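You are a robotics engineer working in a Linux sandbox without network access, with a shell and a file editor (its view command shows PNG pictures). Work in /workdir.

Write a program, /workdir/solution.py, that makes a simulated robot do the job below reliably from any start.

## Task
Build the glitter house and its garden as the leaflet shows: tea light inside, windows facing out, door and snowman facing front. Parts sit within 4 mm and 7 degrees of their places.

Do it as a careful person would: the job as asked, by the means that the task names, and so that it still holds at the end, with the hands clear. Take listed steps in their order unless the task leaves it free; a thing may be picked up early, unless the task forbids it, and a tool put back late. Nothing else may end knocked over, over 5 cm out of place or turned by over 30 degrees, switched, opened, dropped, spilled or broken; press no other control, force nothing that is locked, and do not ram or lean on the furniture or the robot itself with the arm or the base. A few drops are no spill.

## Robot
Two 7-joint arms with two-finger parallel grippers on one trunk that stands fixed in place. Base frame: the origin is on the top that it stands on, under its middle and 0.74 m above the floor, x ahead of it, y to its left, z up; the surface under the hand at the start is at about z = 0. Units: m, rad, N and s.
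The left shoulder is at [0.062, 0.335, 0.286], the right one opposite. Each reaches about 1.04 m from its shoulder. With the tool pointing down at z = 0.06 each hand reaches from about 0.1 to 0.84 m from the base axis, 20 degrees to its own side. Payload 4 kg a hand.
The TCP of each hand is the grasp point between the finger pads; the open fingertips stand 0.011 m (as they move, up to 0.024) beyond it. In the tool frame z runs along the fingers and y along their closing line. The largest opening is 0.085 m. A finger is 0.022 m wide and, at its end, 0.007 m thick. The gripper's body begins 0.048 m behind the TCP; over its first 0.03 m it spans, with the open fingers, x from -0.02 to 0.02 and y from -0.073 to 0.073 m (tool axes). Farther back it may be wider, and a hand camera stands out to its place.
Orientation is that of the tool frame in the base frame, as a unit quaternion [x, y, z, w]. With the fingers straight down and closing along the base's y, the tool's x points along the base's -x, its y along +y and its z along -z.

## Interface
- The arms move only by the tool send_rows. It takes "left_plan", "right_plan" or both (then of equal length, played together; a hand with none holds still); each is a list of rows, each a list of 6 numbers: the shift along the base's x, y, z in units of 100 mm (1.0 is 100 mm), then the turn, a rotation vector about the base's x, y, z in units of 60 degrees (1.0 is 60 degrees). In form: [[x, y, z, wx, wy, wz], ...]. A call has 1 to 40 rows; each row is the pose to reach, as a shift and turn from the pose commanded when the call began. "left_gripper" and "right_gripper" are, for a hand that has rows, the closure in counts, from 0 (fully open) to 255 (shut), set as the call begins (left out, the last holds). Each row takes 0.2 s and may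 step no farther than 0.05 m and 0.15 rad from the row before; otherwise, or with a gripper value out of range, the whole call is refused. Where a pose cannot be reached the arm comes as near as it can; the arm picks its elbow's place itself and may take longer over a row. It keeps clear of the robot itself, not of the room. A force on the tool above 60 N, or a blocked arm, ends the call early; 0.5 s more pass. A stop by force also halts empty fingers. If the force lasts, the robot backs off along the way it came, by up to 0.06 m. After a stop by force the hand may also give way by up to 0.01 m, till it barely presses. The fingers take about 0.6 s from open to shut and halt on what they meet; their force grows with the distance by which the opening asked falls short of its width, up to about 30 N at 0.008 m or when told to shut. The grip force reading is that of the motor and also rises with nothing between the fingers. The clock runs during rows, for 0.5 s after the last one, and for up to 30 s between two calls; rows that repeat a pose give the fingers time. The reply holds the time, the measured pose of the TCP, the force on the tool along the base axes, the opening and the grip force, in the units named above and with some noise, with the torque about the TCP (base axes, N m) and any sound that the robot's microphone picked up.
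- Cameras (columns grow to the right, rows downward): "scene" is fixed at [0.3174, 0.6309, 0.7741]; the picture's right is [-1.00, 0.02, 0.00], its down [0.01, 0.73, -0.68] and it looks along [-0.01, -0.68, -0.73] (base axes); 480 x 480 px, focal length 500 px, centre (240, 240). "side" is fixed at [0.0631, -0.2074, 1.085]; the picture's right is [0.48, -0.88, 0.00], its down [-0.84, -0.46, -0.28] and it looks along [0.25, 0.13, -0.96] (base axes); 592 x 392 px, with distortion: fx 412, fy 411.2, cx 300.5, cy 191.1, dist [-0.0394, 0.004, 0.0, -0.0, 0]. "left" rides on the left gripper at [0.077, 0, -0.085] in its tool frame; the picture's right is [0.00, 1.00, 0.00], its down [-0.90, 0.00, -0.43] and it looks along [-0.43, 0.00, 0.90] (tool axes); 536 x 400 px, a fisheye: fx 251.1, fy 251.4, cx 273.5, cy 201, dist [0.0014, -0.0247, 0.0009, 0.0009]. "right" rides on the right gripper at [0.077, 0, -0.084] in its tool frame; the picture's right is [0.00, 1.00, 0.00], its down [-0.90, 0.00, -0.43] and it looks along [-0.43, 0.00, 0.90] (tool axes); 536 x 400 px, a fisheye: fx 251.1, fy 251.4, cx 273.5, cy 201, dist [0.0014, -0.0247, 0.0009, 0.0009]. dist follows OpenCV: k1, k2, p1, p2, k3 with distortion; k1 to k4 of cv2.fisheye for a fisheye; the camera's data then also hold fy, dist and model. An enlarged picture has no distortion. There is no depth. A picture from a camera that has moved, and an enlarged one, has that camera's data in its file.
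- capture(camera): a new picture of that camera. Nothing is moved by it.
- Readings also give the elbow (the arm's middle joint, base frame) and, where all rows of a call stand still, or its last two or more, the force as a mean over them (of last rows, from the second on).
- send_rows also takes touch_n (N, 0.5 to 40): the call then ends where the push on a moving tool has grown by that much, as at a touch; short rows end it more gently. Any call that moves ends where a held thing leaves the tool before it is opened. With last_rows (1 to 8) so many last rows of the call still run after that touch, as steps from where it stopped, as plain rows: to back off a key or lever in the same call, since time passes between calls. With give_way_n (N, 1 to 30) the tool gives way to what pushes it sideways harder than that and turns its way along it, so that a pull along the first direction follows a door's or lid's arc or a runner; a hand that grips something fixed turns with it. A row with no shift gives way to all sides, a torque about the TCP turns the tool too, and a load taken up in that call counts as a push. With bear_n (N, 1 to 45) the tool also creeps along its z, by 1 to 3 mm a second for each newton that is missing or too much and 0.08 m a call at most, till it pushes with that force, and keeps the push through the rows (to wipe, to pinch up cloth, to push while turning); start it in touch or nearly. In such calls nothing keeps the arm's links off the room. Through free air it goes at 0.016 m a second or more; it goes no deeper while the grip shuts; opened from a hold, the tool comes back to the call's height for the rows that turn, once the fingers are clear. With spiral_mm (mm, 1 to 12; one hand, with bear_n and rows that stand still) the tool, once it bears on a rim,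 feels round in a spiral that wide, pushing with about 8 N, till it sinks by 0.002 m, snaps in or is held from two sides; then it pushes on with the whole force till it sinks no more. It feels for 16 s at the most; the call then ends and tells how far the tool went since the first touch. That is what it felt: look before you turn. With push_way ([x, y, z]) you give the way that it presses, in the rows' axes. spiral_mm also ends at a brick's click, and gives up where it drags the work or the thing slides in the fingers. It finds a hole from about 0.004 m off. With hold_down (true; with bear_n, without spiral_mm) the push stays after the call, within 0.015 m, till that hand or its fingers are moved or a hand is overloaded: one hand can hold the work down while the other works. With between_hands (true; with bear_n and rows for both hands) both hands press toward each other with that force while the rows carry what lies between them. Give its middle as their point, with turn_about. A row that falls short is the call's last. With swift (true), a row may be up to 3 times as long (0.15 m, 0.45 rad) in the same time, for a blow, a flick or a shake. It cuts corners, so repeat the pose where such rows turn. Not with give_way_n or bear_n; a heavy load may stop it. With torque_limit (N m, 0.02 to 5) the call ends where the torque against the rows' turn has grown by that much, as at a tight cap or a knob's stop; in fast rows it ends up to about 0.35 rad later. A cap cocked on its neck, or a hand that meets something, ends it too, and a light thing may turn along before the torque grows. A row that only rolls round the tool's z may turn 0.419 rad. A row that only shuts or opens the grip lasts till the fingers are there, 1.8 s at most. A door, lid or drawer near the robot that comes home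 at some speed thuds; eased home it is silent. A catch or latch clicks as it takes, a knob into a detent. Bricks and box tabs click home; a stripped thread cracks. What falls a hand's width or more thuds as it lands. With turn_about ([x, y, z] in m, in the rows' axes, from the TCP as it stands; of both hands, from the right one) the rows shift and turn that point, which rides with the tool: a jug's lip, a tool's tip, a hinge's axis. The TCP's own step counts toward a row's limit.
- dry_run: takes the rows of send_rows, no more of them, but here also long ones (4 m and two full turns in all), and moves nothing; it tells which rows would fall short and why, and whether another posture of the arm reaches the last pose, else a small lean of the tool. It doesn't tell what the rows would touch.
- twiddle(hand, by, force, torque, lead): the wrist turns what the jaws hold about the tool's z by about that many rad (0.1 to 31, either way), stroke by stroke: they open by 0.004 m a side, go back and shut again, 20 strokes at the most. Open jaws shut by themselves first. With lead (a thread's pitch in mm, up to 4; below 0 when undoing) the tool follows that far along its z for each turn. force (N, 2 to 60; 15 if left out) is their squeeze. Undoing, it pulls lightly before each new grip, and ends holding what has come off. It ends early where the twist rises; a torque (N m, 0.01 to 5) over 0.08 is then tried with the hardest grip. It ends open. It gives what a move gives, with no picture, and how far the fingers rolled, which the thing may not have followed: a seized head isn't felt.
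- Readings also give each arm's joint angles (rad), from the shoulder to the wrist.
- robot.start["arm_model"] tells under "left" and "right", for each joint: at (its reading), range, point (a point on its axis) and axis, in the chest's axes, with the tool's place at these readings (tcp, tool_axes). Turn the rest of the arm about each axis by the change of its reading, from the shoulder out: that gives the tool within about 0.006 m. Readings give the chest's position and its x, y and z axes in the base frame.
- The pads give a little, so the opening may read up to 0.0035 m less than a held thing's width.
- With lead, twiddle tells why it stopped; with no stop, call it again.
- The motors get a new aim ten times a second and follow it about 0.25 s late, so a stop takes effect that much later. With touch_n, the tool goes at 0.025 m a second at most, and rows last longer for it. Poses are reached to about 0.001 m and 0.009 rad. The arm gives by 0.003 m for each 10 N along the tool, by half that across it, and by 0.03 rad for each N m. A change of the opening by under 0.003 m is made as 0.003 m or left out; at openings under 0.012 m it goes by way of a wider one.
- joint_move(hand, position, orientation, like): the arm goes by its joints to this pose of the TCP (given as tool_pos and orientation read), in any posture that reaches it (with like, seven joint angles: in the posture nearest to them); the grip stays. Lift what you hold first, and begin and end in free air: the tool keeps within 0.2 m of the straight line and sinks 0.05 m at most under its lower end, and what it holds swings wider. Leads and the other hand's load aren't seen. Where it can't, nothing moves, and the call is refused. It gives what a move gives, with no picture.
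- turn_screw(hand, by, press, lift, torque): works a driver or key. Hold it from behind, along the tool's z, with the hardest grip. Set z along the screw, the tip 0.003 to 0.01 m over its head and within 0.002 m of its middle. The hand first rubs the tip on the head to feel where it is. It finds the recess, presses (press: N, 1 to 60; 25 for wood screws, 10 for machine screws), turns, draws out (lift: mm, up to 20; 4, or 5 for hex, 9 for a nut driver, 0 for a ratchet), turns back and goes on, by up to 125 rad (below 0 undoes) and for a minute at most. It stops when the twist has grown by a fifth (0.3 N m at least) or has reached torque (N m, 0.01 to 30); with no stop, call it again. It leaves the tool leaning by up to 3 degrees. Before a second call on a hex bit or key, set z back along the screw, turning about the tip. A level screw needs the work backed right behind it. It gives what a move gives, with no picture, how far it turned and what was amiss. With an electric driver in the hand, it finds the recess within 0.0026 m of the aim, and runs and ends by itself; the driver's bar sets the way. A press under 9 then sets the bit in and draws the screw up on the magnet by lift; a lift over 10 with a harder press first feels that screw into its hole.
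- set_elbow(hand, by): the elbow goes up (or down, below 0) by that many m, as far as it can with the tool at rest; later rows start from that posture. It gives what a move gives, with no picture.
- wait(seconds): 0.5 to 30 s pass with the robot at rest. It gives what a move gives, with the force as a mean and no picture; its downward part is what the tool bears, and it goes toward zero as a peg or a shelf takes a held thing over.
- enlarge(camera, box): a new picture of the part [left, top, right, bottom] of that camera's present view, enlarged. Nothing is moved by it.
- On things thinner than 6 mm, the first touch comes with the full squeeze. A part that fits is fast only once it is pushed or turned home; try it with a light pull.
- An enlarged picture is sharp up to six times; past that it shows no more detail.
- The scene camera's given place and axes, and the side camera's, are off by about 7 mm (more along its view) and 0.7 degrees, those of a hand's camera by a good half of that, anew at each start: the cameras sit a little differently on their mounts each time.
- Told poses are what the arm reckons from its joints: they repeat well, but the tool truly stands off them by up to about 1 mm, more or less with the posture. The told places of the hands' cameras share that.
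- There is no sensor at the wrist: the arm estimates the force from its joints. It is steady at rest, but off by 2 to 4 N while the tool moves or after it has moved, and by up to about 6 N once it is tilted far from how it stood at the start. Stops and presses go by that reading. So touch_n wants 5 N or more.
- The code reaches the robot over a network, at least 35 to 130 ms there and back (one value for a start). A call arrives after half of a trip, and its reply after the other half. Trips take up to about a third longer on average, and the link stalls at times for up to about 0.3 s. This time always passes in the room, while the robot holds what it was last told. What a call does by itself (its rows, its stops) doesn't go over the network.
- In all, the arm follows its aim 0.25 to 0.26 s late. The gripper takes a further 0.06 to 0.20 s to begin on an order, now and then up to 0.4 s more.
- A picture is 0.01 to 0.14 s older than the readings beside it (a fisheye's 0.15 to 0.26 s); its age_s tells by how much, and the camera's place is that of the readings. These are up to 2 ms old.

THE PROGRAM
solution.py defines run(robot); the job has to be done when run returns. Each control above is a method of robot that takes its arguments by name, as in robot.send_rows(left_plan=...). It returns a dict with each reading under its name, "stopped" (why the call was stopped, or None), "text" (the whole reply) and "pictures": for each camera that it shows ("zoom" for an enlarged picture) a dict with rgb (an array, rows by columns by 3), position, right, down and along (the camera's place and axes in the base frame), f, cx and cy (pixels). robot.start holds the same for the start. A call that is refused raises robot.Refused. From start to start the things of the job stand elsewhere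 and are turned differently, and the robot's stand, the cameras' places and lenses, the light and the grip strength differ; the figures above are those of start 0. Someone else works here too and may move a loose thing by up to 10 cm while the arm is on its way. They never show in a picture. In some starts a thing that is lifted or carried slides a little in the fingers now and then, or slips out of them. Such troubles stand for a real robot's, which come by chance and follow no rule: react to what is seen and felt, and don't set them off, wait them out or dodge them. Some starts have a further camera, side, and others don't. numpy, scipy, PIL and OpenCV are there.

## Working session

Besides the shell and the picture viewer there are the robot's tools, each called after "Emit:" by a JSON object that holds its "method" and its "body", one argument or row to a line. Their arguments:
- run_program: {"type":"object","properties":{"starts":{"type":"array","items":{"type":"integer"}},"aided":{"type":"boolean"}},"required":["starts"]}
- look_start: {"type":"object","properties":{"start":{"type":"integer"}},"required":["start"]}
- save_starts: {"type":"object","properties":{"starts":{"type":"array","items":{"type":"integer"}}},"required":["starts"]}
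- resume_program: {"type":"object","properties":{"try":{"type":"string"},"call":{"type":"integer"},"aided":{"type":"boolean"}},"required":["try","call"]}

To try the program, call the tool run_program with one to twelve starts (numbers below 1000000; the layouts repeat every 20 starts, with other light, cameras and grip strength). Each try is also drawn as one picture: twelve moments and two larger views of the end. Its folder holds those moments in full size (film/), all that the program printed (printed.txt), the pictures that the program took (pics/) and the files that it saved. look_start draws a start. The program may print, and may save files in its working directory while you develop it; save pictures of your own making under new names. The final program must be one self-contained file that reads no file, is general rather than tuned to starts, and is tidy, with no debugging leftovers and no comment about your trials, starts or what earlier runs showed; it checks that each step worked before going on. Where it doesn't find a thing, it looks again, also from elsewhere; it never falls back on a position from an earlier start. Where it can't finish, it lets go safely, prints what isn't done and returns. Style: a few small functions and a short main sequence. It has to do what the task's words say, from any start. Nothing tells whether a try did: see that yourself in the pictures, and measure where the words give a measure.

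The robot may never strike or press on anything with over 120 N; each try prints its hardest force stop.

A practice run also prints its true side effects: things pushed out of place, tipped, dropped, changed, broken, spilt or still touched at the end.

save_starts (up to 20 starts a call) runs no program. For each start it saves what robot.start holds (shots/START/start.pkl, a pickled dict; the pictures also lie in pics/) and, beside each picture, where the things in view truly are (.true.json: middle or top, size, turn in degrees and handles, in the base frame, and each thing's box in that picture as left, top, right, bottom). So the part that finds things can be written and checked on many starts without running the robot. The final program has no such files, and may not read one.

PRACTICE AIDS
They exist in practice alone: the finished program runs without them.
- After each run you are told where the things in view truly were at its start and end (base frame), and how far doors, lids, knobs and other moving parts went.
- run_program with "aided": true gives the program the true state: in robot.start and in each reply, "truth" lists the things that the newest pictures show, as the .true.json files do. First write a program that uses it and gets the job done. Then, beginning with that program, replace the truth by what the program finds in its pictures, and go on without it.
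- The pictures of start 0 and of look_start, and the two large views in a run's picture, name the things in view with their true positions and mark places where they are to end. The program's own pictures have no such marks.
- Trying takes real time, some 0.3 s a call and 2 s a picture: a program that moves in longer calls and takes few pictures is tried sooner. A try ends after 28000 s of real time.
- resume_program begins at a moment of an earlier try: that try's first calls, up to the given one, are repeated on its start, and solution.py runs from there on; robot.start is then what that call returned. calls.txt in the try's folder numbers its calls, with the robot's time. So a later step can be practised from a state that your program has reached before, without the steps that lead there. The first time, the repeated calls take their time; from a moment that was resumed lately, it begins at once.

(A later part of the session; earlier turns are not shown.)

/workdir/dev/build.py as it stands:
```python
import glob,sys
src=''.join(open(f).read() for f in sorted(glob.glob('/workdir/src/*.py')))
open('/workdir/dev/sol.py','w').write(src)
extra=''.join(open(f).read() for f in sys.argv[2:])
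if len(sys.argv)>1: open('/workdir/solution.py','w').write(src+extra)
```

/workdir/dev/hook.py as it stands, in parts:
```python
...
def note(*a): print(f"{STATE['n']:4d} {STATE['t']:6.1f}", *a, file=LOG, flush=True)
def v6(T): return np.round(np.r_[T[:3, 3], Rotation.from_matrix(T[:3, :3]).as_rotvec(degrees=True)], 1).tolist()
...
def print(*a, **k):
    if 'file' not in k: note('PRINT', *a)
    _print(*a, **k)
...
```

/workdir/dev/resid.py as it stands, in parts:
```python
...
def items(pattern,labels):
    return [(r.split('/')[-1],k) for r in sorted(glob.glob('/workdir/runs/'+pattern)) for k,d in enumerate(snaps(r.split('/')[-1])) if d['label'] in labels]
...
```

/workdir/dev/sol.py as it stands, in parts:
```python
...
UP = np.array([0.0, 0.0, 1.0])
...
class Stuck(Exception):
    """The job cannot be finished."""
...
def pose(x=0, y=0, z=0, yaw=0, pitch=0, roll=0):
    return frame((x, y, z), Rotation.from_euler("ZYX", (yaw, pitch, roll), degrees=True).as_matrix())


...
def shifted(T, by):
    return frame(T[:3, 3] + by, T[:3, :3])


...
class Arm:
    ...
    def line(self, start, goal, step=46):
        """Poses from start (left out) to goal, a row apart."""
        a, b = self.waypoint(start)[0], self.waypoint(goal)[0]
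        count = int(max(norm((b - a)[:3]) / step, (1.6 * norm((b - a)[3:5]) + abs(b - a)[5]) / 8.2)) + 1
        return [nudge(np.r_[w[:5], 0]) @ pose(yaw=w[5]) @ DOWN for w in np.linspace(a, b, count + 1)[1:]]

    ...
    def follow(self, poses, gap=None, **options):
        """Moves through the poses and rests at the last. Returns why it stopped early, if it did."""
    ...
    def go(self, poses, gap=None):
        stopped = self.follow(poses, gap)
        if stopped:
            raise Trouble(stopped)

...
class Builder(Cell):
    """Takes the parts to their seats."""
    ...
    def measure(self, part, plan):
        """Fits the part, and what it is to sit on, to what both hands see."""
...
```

View /workdir/pics/t.png

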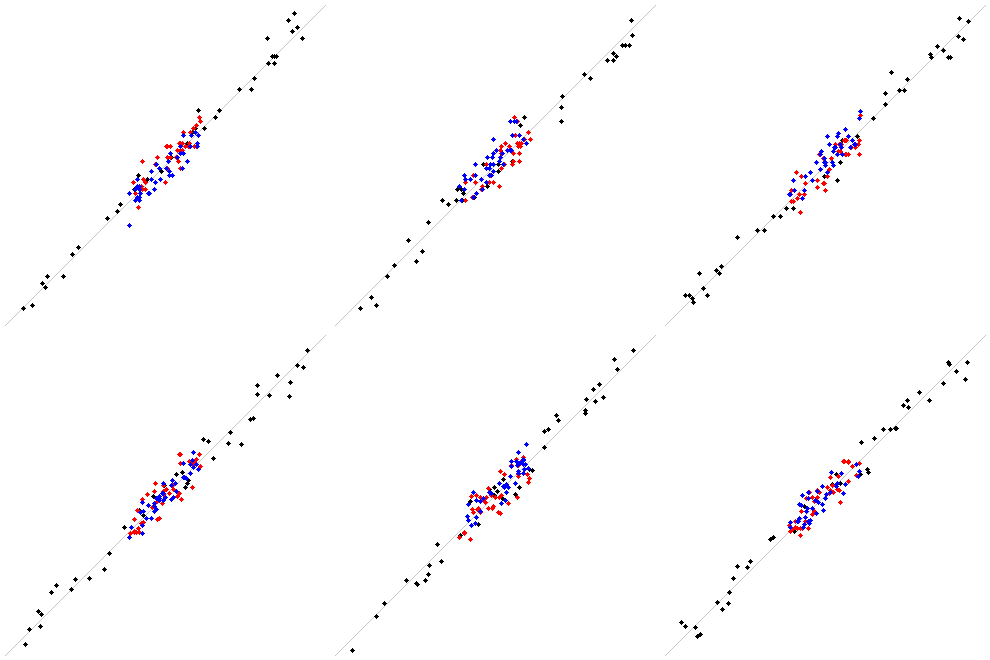

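```bash
cd /workdir; cat > dev/exp7.py <<'E'

def _lower(self, part, plan, height, target):
    arm, rng, tally = plan.arm, np.random.default_rng(1), {}
    if target > 0: return _old_lower(self, part, plan, height, target)
    def helix(r, h0, h1, n, per=6): return [(h, r * pose(yaw=360 / per * j)[:2, 0]) for j, h in enumerate(np.linspace(h0, h1, n))]
    Z = (0, 0)
    variants = {'plain15': ([(13, Z), (10, Z)], 15), 'ring1.2': ([(13, Z), (11.4, Z)] + helix(1.2, 11.4, 11.0, 12), 15),
                'helix1.2': (helix(1.2, 13.8, 10.2, 18), 15), 'helix1.8': (helix(1.8, 13.8, 10.2, 18), 15), 'cone': ([(h, d * (1 + (h - 10.2) / 3)) for h, d in helix(0.9, 13.8, 10.2, 24)], 15)}
    for k in range(12):
        off = 0.9 * pose(yaw=k * 150)[:2, 0] * (0.6 + 0.4 * (k % 3)) + (-0.4, 0.4)
        for name, (steps, touch) in variants.items():
            b0, l0 = plan.support.T, part.local; self.measure(part, plan); S = plan.support.T
            note('AFTER base', v6(inv(b0) @ S)[:2], v6(inv(b0) @ S)[5], 'part', v6(inv(l0) @ part.local))
            def at(h, d=Z): return S @ pose(z=h) @ plan.seat @ pose(off[0] + d[0], off[1] + d[1]) @ inv(part.local)
            st = arm.follow([at(height), at(16)] + [at(*s) for s in steps] + [at(9.5), at(7)], touch_n=touch)
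            w = v6(inv(S @ plan.seat) @ part.T); tally.setdefault(name, []).append(not st and w[2] < 8)
            note('TRY', np.round(off, 1), name, bool(st), w)
            arm.go(arm.line(arm.T, shifted(arm.T, UP * (height - w[2])), 6))
    note('TALLY', {r: ''.join('+' if v else '-' for v in t) for r, t in tally.items()})
    raise Stuck('done')
_old_lower = Builder.lower; Builder.lower = _lower
Builder.finish = lambda *a: None
E
python3 dev/resume.py 015_start21 "install back wall" dev/exp7.py
cat > dev/tries.py <<'E'
import re,sys,collections,numpy as np
L=[l for l in open(f'/workdir/runs/{sys.argv[1]}/log.txt') if 'TRY' in l or 'AFTER' in l or 'TALLY' in l or 'RAISED' in l or 'Error' in l]
st=collections.defaultdict(list); fails=collections.defaultdict(list)
for a,b in zip(L,L[1:]):
    if 'TRY' in a and 'AFTER' in b:
        name=a.split(']')[1].split()[0]; v=[float(x) for x in re.findall(r'-?\d+\.\d+',b.split('AFTER')[1])]; w=[float(x) for x in re.findall(r'-?\d+\.\d+',a.split('[')[-1])]
        st[name].append((np.hypot(*v[:2]),abs(v[2]),np.linalg.norm(v[6:9])))
        if 'True' in a: fails[name].append(tuple(w[:3]))
for k,v in st.items(): print(k,'base shift/turn, part turn: mean',np.mean(v,0).round(1),'max',np.max(v,0).round(1),fails[k])
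print(*[l for l in L if 'TRY' not in l and 'AFTER' not in l])
E
```

```text
call 160
```

Emit:
{"method": "resume_program", "body": {
  "try": "015_start21",
  "call": 160
}}

```text
start 21: the program ran to its end; ended at 741 s after 279 calls; force stops 0; side effects: house front is still touched; picture: runs/021_start21/film.png
truly, at the start (base frame, m): snowy base middle [0.318, -0.05, 0.013], turned -80.0 degrees; battery tea light middle [0.241, 0.166, 0.037], turned 134.0 degrees; door wall middle [0.324, 0.295, 0.066], turned -90.0 degrees; back wall middle [0.38, 0.295, 0.066], turned -90.0 degrees; side wall middle [0.328, 0.183, 0.042], turned -90.0 degrees; side wall middle [0.38, 0.183, 0.042], turned -90.0 degrees; house roof middle [0.373, -0.46, 0.049], turned 58.0 degrees; green tree half middle [0.193, -0.271, 0.057], turned -91.0 degrees; teal tree half middle [0.305, -0.274, 0.057], turned -91.0 degrees; green tree half middle [0.249, -0.272, 0.057], turned -91.0 degrees; teal tree half middle [0.361, -0.275, 0.057], turned -91.0 degrees; picket fence middle [0.213, 0.295, 0.029], turned -90.0 degrees; picket fence middle [0.268, 0.295, 0.029], turned -90.0 degrees; snowman body middle [0.064, -0.448, 0.025], turned -97.0 degrees; snowman head middle [0.428, -0.383, 0.012], turned 94.0 degrees; street lamp middle [0.2, -0.427, 0.053], turned -91.0 degrees
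truly, at the end (base frame, m): snowy base middle [0.318, -0.049, 0.013], turned -80.0 degrees; battery tea light middle [0.349, -0.043, 0.04], turned 89.0 degrees; door wall middle [0.312, -0.049, 0.088], turned -80.0 degrees; back wall middle [0.383, -0.037, 0.067], turned 100.0 degrees; side wall middle [0.328, 0.183, 0.042], turned -90.0 degrees; side wall middle [0.38, 0.183, 0.042], turned -90.0 degrees; house roof middle [0.373, -0.46, 0.049], turned 58.0 degrees; green tree half middle [0.193, -0.271, 0.057], turned -91.0 degrees; teal tree half middle [0.305, -0.274, 0.057], turned -91.0 degrees; green tree half middle [0.249, -0.272, 0.057], turned -91.0 degrees; teal tree half middle [0.361, -0.275, 0.057], turned -91.0 degrees; picket fence middle [0.213, 0.295, 0.029], turned -90.0 degrees; picket fence middle [0.268, 0.295, 0.029], turned -90.0 degrees; snowman body middle [0.064, -0.448, 0.025], turned -97.0 degrees; snowman head middle [0.428, -0.383, 0.012], turned 94.0 degrees; street lamp middle [0.2, -0.427, 0.053], turned -91.0 degrees
door wall: the arm fell short
Stopped, as done. Not in place: door wall, left wall, right wall, roof, left green tree half, right green tree half, left teal tree half, right teal tree half, street lamp, snowman body, snowman head, left fence, right fence.
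```

```bash
cd /workdir; python3 dev/tries.py 021_start21 | sed 's/, /,/g'
```

```text
plain15 base shift/turn,part turn: mean [0.6 0.  0.1] max [1.1 0.1 0.3] []
ring1.2 base shift/turn,part turn: mean [0.3 0.  0.1] max [1.  0.1 0.2] [(-0.7,1.7,13.0),(0.6,1.5,12.9)]
helix1.2 base shift/turn,part turn: mean [0.6 0.  0.1] max [1.1 0.1 0.2] [(-0.9,1.4,12.7)]
helix1.8 base shift/turn,part turn: mean [0.6 0.  0.1] max [1.  0.1 0.2] [(-1.0,0.8,13.1)]
cone base shift/turn,part turn: mean [0.4 0.  0.1] max [0.9 0.1 0.2] []
 189  323.4 place RAISED Trouble the arm fell short
  439  741.3 TALLY {'plain15': '--+-+-+-++-+','ring1.2': '++++++++-+--','helix1.2': '++++-+--++++','helix1.8': '+-+-+-++++++','cone': '++-++-++++++'}
```

```bash
cd /workdir; grep TRY runs/021_start21/log.txt | awk -F'[][]' '{split($4,a,","); if (a[3]>=8) print $2,$3,$4}' | sed 's/, /,/g; s/  */ /g'; grep -B3 "fell short" runs/021_start21/log.txt | head -5| cut -c1-200; grep -h SHORT runs/015*/log.txt | cut -c1-160
```

```text
0.1 0.4 plain15 True 1.1,1.0,13.7,0.0,-0.1,-0.0
0.1 0.4 plain15 False 0.2,0.7,12.2,-0.1,-0.3,0.1
-1.2 0.8 plain15 False -1.1,0.7,12.3,-0.0,0.3,-0.1
-1.2 0.8 helix1.8 True -1.0,0.8,13.1,0.2,-0.1,0.3
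 0.2 -0.7 cone False -0.1,-0.7,10.7,0.2,-0.2,-0.1
-0.4 0.9 plain15 False -0.7,2.3,12.3,0.2,0.2,0.3
-0.4 0.9 helix1.8 False -0.3,1.5,12.1,0.3,0.1,0.2
-0.8 -0.4 helix1.2 False -0.8,0.2,12.2,0.1,0.1,0.1
0.7 1. plain15 False 1.2,2.4,12.6,0.2,0.0,0.0
0.7 1. helix1.8 False 0.8,1.9,12.2,0.1,-0.0,0.2
0.7 1. cone False 0.7,0.5,12.0,-0.2,-0.2,0.2
-0.9 0.4 helix1.2 True -0.9,1.4,12.7,0.2,0.1,0.0
 0.4 -0.1 plain15 False 0.5,0.1,11.3,-0.3,-0.1,-0.0
 0.4 -0.1 helix1.2 False -0.1,0.3,11.3,0.0,-0.1,-0.2
-1. 1.5 ring1.2 True -0.7,1.7,13.0,0.3,0.2,-0.1
0.1 1.2 plain15 False 1.0,0.9,11.8,0.0,-0.4,-0.0
0.1 1.2 ring1.2 True 0.6,1.5,12.9,0.0,-0.1,0.0
-1.5 -0.2 ring1.2 False -1.2,-1.0,11.2,-0.3,0.3,-0.0
 187  319.3   send_rows left gap 2.8 F [-2.8, -0.6, 10.5] z 135.1  
 187  319.3 TRY [0.1 0.4] plain15 True [1.1, 1.0, 13.7, 0.0, -0.1, -0.0]
 188  320.4   SHORT [-0.2 -0.2 -6.2] 0.1 [ 44.  44. -28.  81.  23.  75.   3.] 3
 189  323.4 place RAISED Trouble the arm fell short
 189  323.4 PRINT door wall: the arm fell short
 540 1037.3   SHORT [ 1.7 -1.1  5.9] 0.6 [ 31.  22.  -2. 103.   1.  56.  65.] 13
 581 1140.1   SHORT [ 1.1 -3.   2. ] 1.8 [  31.   20.  -26.   95.    9.   66. -110.] 13
 584 1144.5   SHORT [-1.6  3.1 -2.1] 2.0 [ 23.  23. -51. 100.  14.  75. -37.] 17
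 620 1241.9   SHORT [-1.3  0.7 -6.1] 0.6 [ 30.  22.  -3. 104.   1.  53.  65.] 4
 658 1366.8   SHORT [ 0.3 -2.8  2.9] 2.2 [  33.   19.  -23.   95.    8.   65. -109.] 13
 661 1371.2   SHORT [-0.9  3.  -2.8] 1.8 [ 26.  22. -47. 100.  12.  74. -35.] 17
 175  313.3   SHORT [0.7 2.4 6. ] 0.4 [ 21.  29. -34. 107.  21.  50.  16.] 6
 176  316.0   SHORT [-0.5 -2.1 -5.9] 0.4 [ 19.  25. -36. 103.  17.  58.  19.] 11
 182  322.6   SHORT [0.6 1.3 5.3] 0.7 [ 22.  28. -33. 108.  21.  50.  16.] 6
 188  335.6   SHORT [-0.5 -1.  -4.7] 0.3 [ 26.  31. -32. 102.  21.  58.  14.] 3
```

```bash
cd /workdir; ls; ls dev; wc -l src/*.py; cat src/a_geometry.py src/b_models.py
```

```text
dev
pics
runs
shots
solution.py
src
start0
all.sh
build.py
catch.py
draw.py
e1.py
e2.py
e3.py
ed.py
evalm.py
exam.py
exp1.py
exp2.py
exp3.py
exp4.py
exp5.py
exp6.py
exp7.py
exp_common.py
f_head.py
f_roof.py
fake.py
fakeall.sh
fitp.py
hook.py
hook_roof.py
kit_truth.py
lg.sh
lib0.py
m1.py
m_base.py
mktruth.py
pads.py
pads2.py
r2.py
r3.py
rect.py
rectb.py
relerr.py
resid.py
resume.py
sheet.py
snap.py
sol.py
surv.py
t1.py
t2.py
t3.py
t4.py
t5.py
t6.py
t7.py
t8.py
t_calib.py
t_exam.py
t_tray.py
tries.py
truth.py
truth013.pkl
vars.py
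z.py
z2.py
  232 src/a_geometry.py
  220 src/b_models.py
  351 src/c_vision.py
  176 src/d_robot.py
   67 src/e_routes.py
  202 src/f_finding.py
  120 src/g_planning.py
  200 src/h_building.py
 1568 total
"""Builds the glitter house and its garden in the leaflet's order.

Every thing is modelled as a few convex solids. The hand cameras find the things by matching these models
to their pictures, and grips and paths are chosen by testing a model of the hand against them.
Lengths are in mm, angles in degrees unless said otherwise, poses are 4 x 4 matrices.
"""
import copy
import heapq
import itertools
from collections import Counter, namedtuple
from functools import lru_cache

import cv2
import numpy as np
from numpy.linalg import inv, norm
from scipy.ndimage import gaussian_filter1d
from scipy.spatial import ConvexHull
from scipy.spatial.transform import Rotation

UP = np.array([0.0, 0.0, 1.0])


class Trouble(Exception):
    """A step did not work out."""


class Stuck(Exception):
    """The job cannot be finished."""


class Lost(Trouble):
    """A thing is not where it was thought to be."""

    def __str__(self):
        return f"the {self.args[0].name} is not seen"


# ---------------------------------------------------------------- geometry

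def frame(position, rotation=np.eye(3)):
    T = np.eye(4)
    T[:3, :3], T[:3, 3] = rotation, position
    return T


def pose(x=0, y=0, z=0, yaw=0, pitch=0, roll=0):
    return frame((x, y, z), Rotation.from_euler("ZYX", (yaw, pitch, roll), degrees=True).as_matrix())


def nudge(d):
    """The pose of a shift d[:3] and a rotation vector d[3:]."""
    return frame(d[:3], cv2.Rodrigues(np.radians(d[3:]))[0])


def shifted(T, by):
    return frame(T[:3, 3] + by, T[:3, :3])


def moved(T, points):
    return points @ T[:3, :3].T + T[:3, 3]


def unit(v):
    return v / (norm(v, axis=-1, keepdims=True) + 1e-12)


def angle(a, b):
    return np.degrees(np.arccos(np.clip(np.sum(a * b, axis=-1), -1, 1)))


def turn_between(A, B):
    return np.degrees(Rotation.from_matrix(A[:3, :3].T @ B[:3, :3]).magnitude())


def box(xs, ys, zs):
    return np.array(list(itertools.product(xs, ys, zs)), float)


def plate(outline, ys=(-1.5, 1.5)):
    return np.array([(x, y, z) for x, z in outline for y in ys], float)


def lathe(profile, sides=18, at=(0, 0)):
    turns = np.arange(sides) * 2 * np.pi / sides
    return np.array([(at[0] + r * np.cos(t), at[1] + r * np.sin(t), z) for r, z in profile for t in turns])


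def mirrored(points):
    return points * (-1, 1, 1)


def rod(a, b, radius):
    along = unit(np.subtract(b, a))
    side = unit(np.cross(along, (0.31, 0.83, 0.46)))
    ring = lathe([(radius, 0)], 10) @ np.array([side, np.cross(along, side), along])
    return np.vstack([ring + a, ring + b])


class Solid:
    """A convex body of one colour, as the planes of its faces."""

    def __init__(self, colour, corners):
        self.colour, self.corners, self.hull = colour, corners, ConvexHull(corners)
        _, first = np.unique(np.round(self.hull.equations, 4), axis=0, return_index=True)
        self.planes = self.hull.equations[first]
        self.middle = (corners.min(0) + corners.max(0)) / 2
        self.radius = norm(corners - self.middle, axis=1).max()

    def distance(self, points):
        return (points @ self.planes[:, :3].T + self.planes[:, 3]).max(1)

    def pierce(self, origin, rays):
        """Where rays enter each plane and where they leave it."""
        slope = rays @ self.planes[:, :3].T + 1e-12
        reach = -(self.planes[:, :3] @ origin + self.planes[:, 3]) / slope
        return np.where(slope < 0, reach, -np.inf), np.where(slope > 0, reach, np.inf)

    def edge_points(self, spacing):
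        """Rows of: point, direction, and the normals of the two faces that meet there."""
        rows, normals = [], self.hull.equations[:, :3]
        for i, corners in enumerate(self.hull.simplices):
            for k, j in enumerate(self.hull.neighbors[i]):
                a, b = self.corners[np.delete(corners, k)]
                if j > i and normals[i] @ normals[j] < 0.9999 and norm(b - a) > 0.5:
                    n = max(1, round(norm(b - a) / spacing))
                    rows += [[*(a + (b - a) * (s + 0.5) / n), *unit(b - a), *normals[i], *normals[j]] for s in range(n)]
        return np.array(rows)

    def face_points(self, spacing):
        """Rows of: point and normal, spread evenly over the surface."""
        a, b, c = self.corners[self.hull.simplices].transpose(1, 0, 2)
        area = np.cumsum(norm(np.cross(b - a, c - a), axis=1) / 2)
        k = np.arange(max(1, round(area[-1] / spacing ** 2)))
        face = np.searchsorted(area, (k + 0.5) / len(k) * area[-1])
        u, v = np.sqrt(k * 0.7548777 % 1)[:, None], (k * 0.5698403 % 1)[:, None]
        return np.hstack([(1 - u) * a[face] + u * (1 - v) * b[face] + u * v * c[face], self.hull.equations[face, :3]])


class Shape:
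    """Solids that make up one thing, less its hollows, with points on its outer faces and edges."""

    def __init__(self, pieces, spacing=None, hollows=()):
        self.solids, self.hollows = ([Solid(colour, corners) for colour, corners in group] for group in (pieces, hollows))
        self.corners = np.vstack([s.corners for s in self.solids])
        self.middle = (self.corners.min(0) + self.corners.max(0)) / 2
        self.radius = norm(self.corners - self.middle, axis=1).max()
        if spacing:
            faces = [self.outside(s.face_points(spacing), s, 0.01) for s in self.solids]
            self.faces, self.spacing = np.vstack(faces), spacing
            self.colours = np.concatenate([np.full(len(f), s.colour) for f, s in zip(faces, self.solids)])
            self.edges = np.vstack([self.outside(s.edge_points(spacing / 2), s, -0.2) for s in self.solids])
            self.cloud = np.vstack([self.faces[:, :3], self.edges[::2, :3], self.corners])
            for hollow in self.hollows:
                rim = hollow.edge_points(spacing / 3)
                rim = rim[rim[:, 2] > hollow.corners[:, 2].max() - 0.01]
                walls = np.where(rim[:, 8:9] > 0.99, rim[:, 9:], rim[:, 6:9])
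                self.edges = np.vstack([self.edges, np.column_stack([rim[:, :6], np.tile(UP, (len(rim), 1)), -walls])])
            self.outline = self.corners[ConvexHull(self.corners).vertices]

    def outside(self, rows, own, margin):
        for solid in self.solids:
            if solid is not own and len(rows):
                rows = rows[solid.distance(rows[:, :3]) > margin]
        return rows

    def distance(self, other, T, limit):
        """The distance, up to a limit, to another shape at the pose T."""
        middle, points = moved(T, other.middle), None
        if norm(middle - self.middle) < self.radius + other.radius + limit:
            for solid in self.solids:
                if solid.distance(middle[None])[0] < other.radius + limit:
                    points = moved(T, other.cloud) if points is None else points
                    limit = min(limit, solid.distance(points).min())
        return limit


class Thing:
    """A shape at a pose, T. It moves along with its carrier."""

    rests, freedom = None, (10, 10, 0, 0, 0, 4)

    def __init__(self, name, shape, T=np.eye(4), carrier=None):
        self.name, self.shape = name, shape
        self.put(T, carrier)

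    def put(self, T, carrier=None):
        self.carrier, self.local = carrier, T if carrier is None else inv(carrier.T) @ T

    T = property(lambda self: self.local if self.carrier is None else self.carrier.T @ self.local,
                 lambda self, T: self.put(T, self.carrier))

    def rides_on(self, other):
        return self.carrier is other or isinstance(self.carrier, Thing) and self.carrier.rides_on(other)

    def pose_on(self, other):
        return self.local if self.carrier is other else self.carrier.pose_on(other) @ self.local

    def middle(self):
        return moved(self.T, self.shape.middle)

    def slots(self):
        """Poses in which something would hold it upright."""
        return []

    def settle(self):
        pass


def cast(origin, rays, things):
    """First hits of unit rays: their distance, colour and normal."""
    reach, colour, normal = np.full(len(rays), np.inf), np.full(len(rays), UNKNOWN), np.zeros((len(rays), 3))

    def passing(o, d, body):
        to = body.middle - o
        return np.flatnonzero(d @ to > np.sqrt(to @ to - body.radius ** 2) if to @ to > body.radius ** 2 else np.ones(len(d)))

    for thing in things:
        R, o, d = thing.T[:3, :3], moved(inv(thing.T), origin), rays @ thing.T[:3, :3]
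        near, hits = passing(o, d, thing.shape), np.zeros(len(rays), bool)
        for solid in thing.shape.solids if len(near) else ():
            k = near[passing(o, d[near], solid)]
            if len(k):
                entries, exits = solid.pierce(o, d[k])
                hit = (0 < entries.max(1)) & (entries.max(1) < np.minimum(exits.min(1), reach[k]))
                k, entries = k[hit], entries[hit]
                hits[k], reach[k], colour[k], normal[k] = True, entries.max(1), solid.colour, solid.planes[entries.argmax(1), :3] @ R.T
        for hollow in thing.shape.hollows if hits.any() else ():
            k = np.flatnonzero(hits)[passing(o, d[hits], hollow)]
            k = k[hollow.distance(o + d[k] * reach[k, None]) < 0.01]
            exits = hollow.pierce(o, d[k])[1]
            reach[k], colour[k], normal[k] = exits.min(1), hollow.colour, -hollow.planes[exits.argmin(1), :3] @ R.T
    return reach, colour, normal

# ---------------------------------------------------------------- the kit

WHITE, CREAM, BEIGE, RED, BRICK, GREEN, TEAL, BLACK, AMBER, ORANGE, BROWN, WOOD, RACK, SLOT, ROBOT, UNKNOWN = range(16)

BASE_TOP, SLOT_FLOOR, RACK_TOP, RACK_SLOT_FLOOR, NOSE_HEIGHT = 20.0, 7.0, 18.0, 6.0, 7.8
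BOARDS = ("base", "wall rack", "tree rack")
GABLE = [(-45, 0), (45, 0), (45, 74), (0, 119), (-45, 74)]


def rack_shape(width, depth):
    return Shape([(RACK, box((-width / 2, width / 2), (-depth / 2, depth / 2), (0, RACK_TOP)))], 5)


def leaflet_shape():
    return Shape([(CREAM, np.array([(x, y, z) for x in (-212, 212) for y, z in ((0, 0), (148, 257), (200, 0))]))], 10)


def tray_shape():
    sides = [box((-135, 135), (112, 115), (0, 52)), box((132, 135), (-115, 115), (0, 52))]
    return Shape([(CREAM, p) for side in sides for p in (side, side * (-1, -1, 1))]
                 + [(CREAM, box((-132, 132), (-112, 112), (0, 4))), (RED, lathe([(80, 4), (70, 35), (30, 55)], 24))], 8)


def base_shape():
    slots = [(0, -2, 90.6, 3.6), (0, 66, 90.6, 3.6), (-42.5, 32, 3.6, 60.6), (42.5, 32, 3.6, 60.6),
             (-100, 40, 26.6, 3.6), (-100, 40, 3.6, 26.6), (100, 34, 26.6, 3.6), (100, 34, 3.6, 26.6),
             (-78, -70, 90.6, 3.6), (78, -70, 90.6, 3.6), (-72, -30, 8.6, 8.6), (68, -28, 10.6, 10.6)]

    def cavity(x, y, dx, dy, *levels):
        return np.vstack([box((x - dx / 2 - wider, x + dx / 2 + wider), (y - dy / 2 - wider, y + dy / 2 + wider), (z,)) for wider, z in levels])

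    chamfers = [(WHITE, cavity(*slot, (0, BASE_TOP - 1.2), (1.2, BASE_TOP))) for slot in slots]
    stones = [(BEIGE, lathe([(8, 20), (8, 20.3)], 10, at)) for at in ((3, -18), (-3, -36), (3, -54), (-3, -72))]
    shape = Shape([(WHITE, box((-140, 140), (-85, 85), (0, BASE_TOP))), (WHITE, lathe([(23.1, 20), (23.1, 25.8)], 24, (0, 32))), *stones], 5,
                  chamfers + [(SLOT, cavity(*slot, (0, SLOT_FLOOR), (0, BASE_TOP - 1.2))) for slot in slots])
    shape.edges = shape.edges[shape.edges[:, 2] > BASE_TOP - 1.5]  # the sides take on the table's colour, which blurs the lower edges
    return shape


def painted(colour, xs, zs, layer):
    return colour, box(xs, (-1.5 - 0.02 * layer, -1.48 - 0.02 * layer), zs)


def wall_shape(outline, windows, extras=()):
    panes = [painted(colour, (x - 9 + rim, x + 9 - rim), (z - 11 + rim, z + 11 - rim), 1 + rim / 2)
             for x, z in windows for colour, rim in ((CREAM, 0), (AMBER, 2))]
    return Shape([(CREAM, plate(outline, (-1.48, 1.48))), (RED, plate(outline, (-1.5, -1.48))), (BEIGE, plate(outline, (1.48, 1.5))),
                  *panes, *extras], 3)


def door_wall_shape():
    return wall_shape(GABLE, [(-29.5, 42), (29.5, 42), (0, 86)], [
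        painted(CREAM, (-12, 12), (13, 55), 1), painted(GREEN, (-10, 10), (15, 53), 2), (WHITE, box((-15, 15), (-9.5, -1.5), (57, 60)))])


def tree_shape(colour, slot_from_top):
    tiers = [(0, 13, 22, 13), (22, 29, 48, 17), (48, 24, 51.7, 22.3), (51.7, 22.3, 74, 12), (74, 18, 102, 5.5)]
    pieces = []
    for z0, w0, z1, w1 in tiers:
        if (z0 > 50) == slot_from_top:
            half = plate([(1.8, z0), (w0, z0), (w1, z1), (1.8, z1)])
            pieces += [half, mirrored(half)]
        else:
            pieces.append(plate([(-w0, z0), (w0, z0), (w1, z1), (-w1, z1)]))
    return Shape([(colour, p) for p in pieces], 3)


def fence_shape():
    pickets = [plate([(x - 4, 18), (x + 4, 18), (x + 4, 42.8), (x, 47.8), (x - 4, 42.8)]) for x in np.linspace(-41, 41, 7)]
    rails = [box((-45, 45), (-1.5, 1.5), zs) for zs in ((0, 18), (31, 37))]
    return Shape([(BROWN, p) for p in pickets + rails], 3)


def roof_shape():
    slope = plate([(0, 51.5), (51.5, 0), (52, 0), (52, 4), (0, 56)], (-44, 44))
    ribs = [plate([(0, 45.5), (45.5, 0), (51.5, 0), (0, 51.5)], ys) for ys in ((-42, -39), (39, 42))]
    halves = [(WHITE, p) for half in [slope] + ribs for p in (half, mirrored(half))]
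    return Shape(halves + [(BRICK, plate([(12, 44), (30, 26), (30, 78), (12, 78)], (-1, 17))),
                           (WHITE, box((11.2, 30.8), (-1.8, 17.8), (78, 80.6)))], 3)


def lamp_shape():
    def square(*levels):
        return np.vstack([box((-h, h), (-h, h), (z,)) for h, z in levels])
    return Shape([(BLACK, square((4.8, 0), (4.8, 26))), (BLACK, square((2.65, 26), (2.65, 66.7))),
                  (AMBER, square((7.8, 66.7), (7.8, 84))), (BLACK, square((9.8, 84), (1.6, 93.2)))], 2)


def tea_light_shape():
    return Shape([(CREAM, lathe([(18.3, 0), (19, 0.7), (19, 17.3), (18.3, 18)], 24)),
                  (AMBER, lathe([(2.5, 18), (4.5, 23), (3.8, 29), (1, 37)], 10))], 2)


def body_shape():
    return Shape([(WOOD, lathe([(3, 0), (4, 1), (4, 12.5)], 12)), (WOOD, lathe([(2.5, 40), (2.5, 47), (1.6, 49)], 12)),
                  (CREAM, lathe([(9.5, 12.5), (13.8, 17.5), (15, 25.3), (13.8, 31.5), (9.2, 37.7)])),
                  (RED, lathe([(10.3, 37.7), (9.5, 40)]))], 1.6)


def head_shape():
    return Shape([(CREAM, lathe([(7, 0), (10, 3.5), (11, 8.8), (10.3, 13.3), (7.5, 17)])),
                  (BLACK, lathe([(12, 17), (12, 18.5)])), (BLACK, lathe([(7.5, 18.5), (7.5, 29.8)])),
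                  (ORANGE, moved(pose(z=NOSE_HEIGHT, roll=90), lathe([(2, 10.3), (0.2, 17.3)], 8)))], 1.4)


Grip = namedtuple("Grip", "T width cost dip", defaults=[0])  # dip: how much farther the hand goes in, to be sure of a thin edge


def fingertip(gap):
    """How far the fingers reach beyond the TCP."""
    return 24.5 - 57.15 + np.sqrt(57.15 ** 2 - (gap / 2 - 6) ** 2)


def pinches(width, lowest, across=(0,), leans=range(-45, 46, 15), spins=(0,), at=(0, 0), cost=0):
    """Poses of the hand on an upright part, with the pads reaching down to the lowest level."""
    grips = []
    for x, lean, spin, flip in itertools.product(across, leans, spins, (0, 180)):
        pad = pose(x, 0, lowest + 11 * (abs(np.sin(np.radians(lean))) + np.cos(np.radians(lean))), pitch=180 + lean)
        grips.append(Grip(pose(*at, yaw=spin) @ pad @ pose(z=11 - fingertip(width), yaw=flip), width, cost + (lean / 15) ** 2 + abs(x) / 6))
    return grips


def edge_pinches(width, middle, closing, depth=1.5, sides=(0, 180)):
    """Poses of the hand on a part that lies on its face, with the fingertips down to a depth past its middle plane."""
    return [Grip(pose(*middle, yaw=side) @ pose(roll=-90) @ pose(z=depth - 1.3 - fingertip(width), yaw=closing + flip), width, 0, 1.3)
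            for side in sides for flip in (0, 180)]


def waist_pinches(width, levels, depth):
    """Poses of the hand all round a part that rolls, with the fingertips down to a depth past its axis."""
    return [Grip(pose(z=level, pitch=lean) @ pose(z=depth - fingertip(width), yaw=flip), width, 2 + k)
            for k, level in enumerate(levels) for lean in range(0, 360, 15) for flip in (0, 180)]


class Part(Thing):
    """A piece of the kit: where it sits on its support, by which turns it may sit there, and how it can be gripped.

    rests lists how it may lie about: the tilt of its axis, and by how much it may be rolled about that.
    Spare grips serve only to pick it up, to be gripped anew.
    """

    def __init__(self, name, shape, support, seat, grips, turns=(0,), rests=((90, 0), (-90, 0)), rack=None, slot=np.eye(4)):
        super().__init__(name, shape, slot, rack)
        self.support, self.seats, self.grips, self.rests = support, [seat @ pose(yaw=turn) for turn in turns], grips, rests
        self.round, self.rack, self.rack_slots = len(turns) > 4, rack, [slot] * bool(rack)
        self.rolls, self.spare_grips, self.watched_from = rests[1][0] in range(80, 91), [], []
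        self.freedom, self.pauses, self.slack = (4, 4, 4, 5, 5, 0 if self.rolls else 6), [18], 5

    def slots(self):
        return [self.rack.T @ slot @ pose(yaw=turn) for slot in self.rack_slots for turn in (0, 180)] + [self.support.T @ s for s in self.seats]

    def level(self):
        """The turn about its own axis that makes a grip close level on a round part, however it lies."""
        return pose(yaw=np.degrees(np.arctan2(self.T[2, 1], self.T[2, 0])) * self.rolls)

    def offset(self, support, seat):
        """By how many mm and degrees it is off a seat."""
        goal = support.T @ seat
        turn = angle(self.T[:3, 2], goal[:3, 2]) if self.round else turn_between(self.T, goal)
        return norm(self.middle() - moved(goal, self.shape.middle)), turn

    def seated(self):
        return any(shift < 3 and turn < self.slack for shift, turn in (self.offset(self.support, seat) for seat in self.seats))

    def settle(self):
        """Lets it ride on what it now sits in. A round part on its seat takes on its support's front."""
        if self.seated():
            self.put(self.T, self.support)
            self.local = self.local @ pose(yaw=-self.round * np.degrees(np.arctan2(self.local[1, 0], self.local[0, 0])))
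        else:
            racked = any(self.offset(self.rack, slot)[0] < 3 for slot in self.rack_slots)
            self.put(self.T, self.rack if racked else None)


def kit(base, wall_rack, tree_rack):
    """The parts in the leaflet's order."""
    around, side = range(0, 360, 30), [(-30, 0), (30, 0), (30, 72), (-30, 72)]

    def racked(name, shape, seat, grips, rack, slot, turns=(0,), support=base):
        return Part(name, shape, support, seat, grips, turns, rack=rack, slot=pose(*slot, RACK_SLOT_FLOOR))

    def slot(x, y, yaw=0):
        return pose(x, y, SLOT_FLOOR, yaw)

    light = Part("tea light", tea_light_shape(), base, pose(0, 32, BASE_TOP),
                 pinches(38, 8.5, (0, 4), (0, 15, 30, 45, 60), around), around, [(0, 0), (90, 0), (133, 0)])
    gables = [racked("back wall", wall_shape(GABLE, [(-20, 45), (20, 45)]), slot(0, 66, 180), pinches(3, 88), wall_rack, (-51, 91)),
              racked("door wall", door_wall_shape(), slot(0, -2), pinches(3, 88), wall_rack, (-51, 39))]
    sides = [racked(f"{name} wall", wall_shape(side, [(-14, 45), (14, 45)]), slot(42.5 * sign, 32, 90 * sign), pinches(3, 52, (0, -7, 7)),
                    wall_rack, (61, y)) for name, sign, y in (("left", -1, 39), ("right", 1, 91))]
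    roof = Part("roof", roof_shape(), base, pose(0, 32, 74.5), pinches(20, 60, spins=(0, 90), at=(21, 8)),
                rests=[(0, 0), (11, 180), (90, 0), (-90, 0), (105, 180), (130, 180)])
    greens = [racked(f"{name} green tree half", tree_shape(GREEN, True), slot(*at), pinches(3, 72), tree_rack, (-68.5, y), (0, 180))
              for name, at, y in (("left", (-100, 40), -84.5), ("right", (100, 34), -28.5))]
    teals = [racked(f"{name} teal tree half", tree_shape(TEAL, False), np.eye(4), pinches(3, 68, (-16.5, 16.5)), tree_rack, (-68.5, y),
                    (90, -90), green) for name, green, y in zip(("left", "right"), greens, (27.5, 83.5))]
    lamp = racked("street lamp", lamp_shape(), slot(68, -28), pinches(20, 68, spins=(0, 90)), tree_rack, (87.5, -74.5), (0, 180, 90, -90))
    body = Part("snowman body", body_shape(), base, pose(-72, -30, 8.5),
                pinches(30, 16, (0, 4), (0, 15, 30, 45, 60), around), around, [(0, 0), (90, 0)])
    head = Part("snowman head", head_shape(), body, pose(z=40), pinches(15, 20, (0, 3, 6), (0, 15, 30, 45, 60), around),
                rests=[(0, 0), (85, 180)])
    fences = [racked(f"{name} fence", fence_shape(), slot(x, -70), pinches(3, 24, (0, -14, 14, -27, 27, -36, 36)), wall_rack, (-51, y), (0, 180))
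              for name, x, y in (("left", -78, -21), ("right", 78, -76))]
    gables[1].spare_grips = edge_pinches(30, (0, 0, 58.5), 90, -1.5, [0])
    lamp.spare_grips = edge_pinches(10, (0, 0, 12), 90, 4, range(0, 360, 90))
    roof.slack, roof.spare_grips = 2.8, [grip._replace(T=pose(yaw=side) @ pose(36, 0, 17.8, 0, 135) @ pose(yaw=90) @ grip.T)
                                         for side in (0, 180) for grip in pinches(3, 0, (0, -20, 20))]
    light.spare_grips, body.spare_grips = waist_pinches(38, (9, 3, 15), 7), waist_pinches(30, (25,), 8)
    head.spare_grips = waist_pinches(22, (8.8,), 6)
    for wall in sides:
        wall.spare_grips = edge_pinches(60, (0, 0, 14), 90)
    for half in greens + teals:
        half.spare_grips = edge_pinches(26, (0, 0, 9), 90)
    for teal in teals:
        teal.pauses = [56, 18]
    for fence in fences:
        fence.spare_grips = [grip for x in (-34, -20.5, 20.5, 34) for grip in edge_pinches(46, (x, 0, 23), 0)]
        fence.rack_slots += [gable.local for gable in gables]
    return [light, *gables, *sides, roof, *greens, *teals, lamp, body, head, *fences]
```

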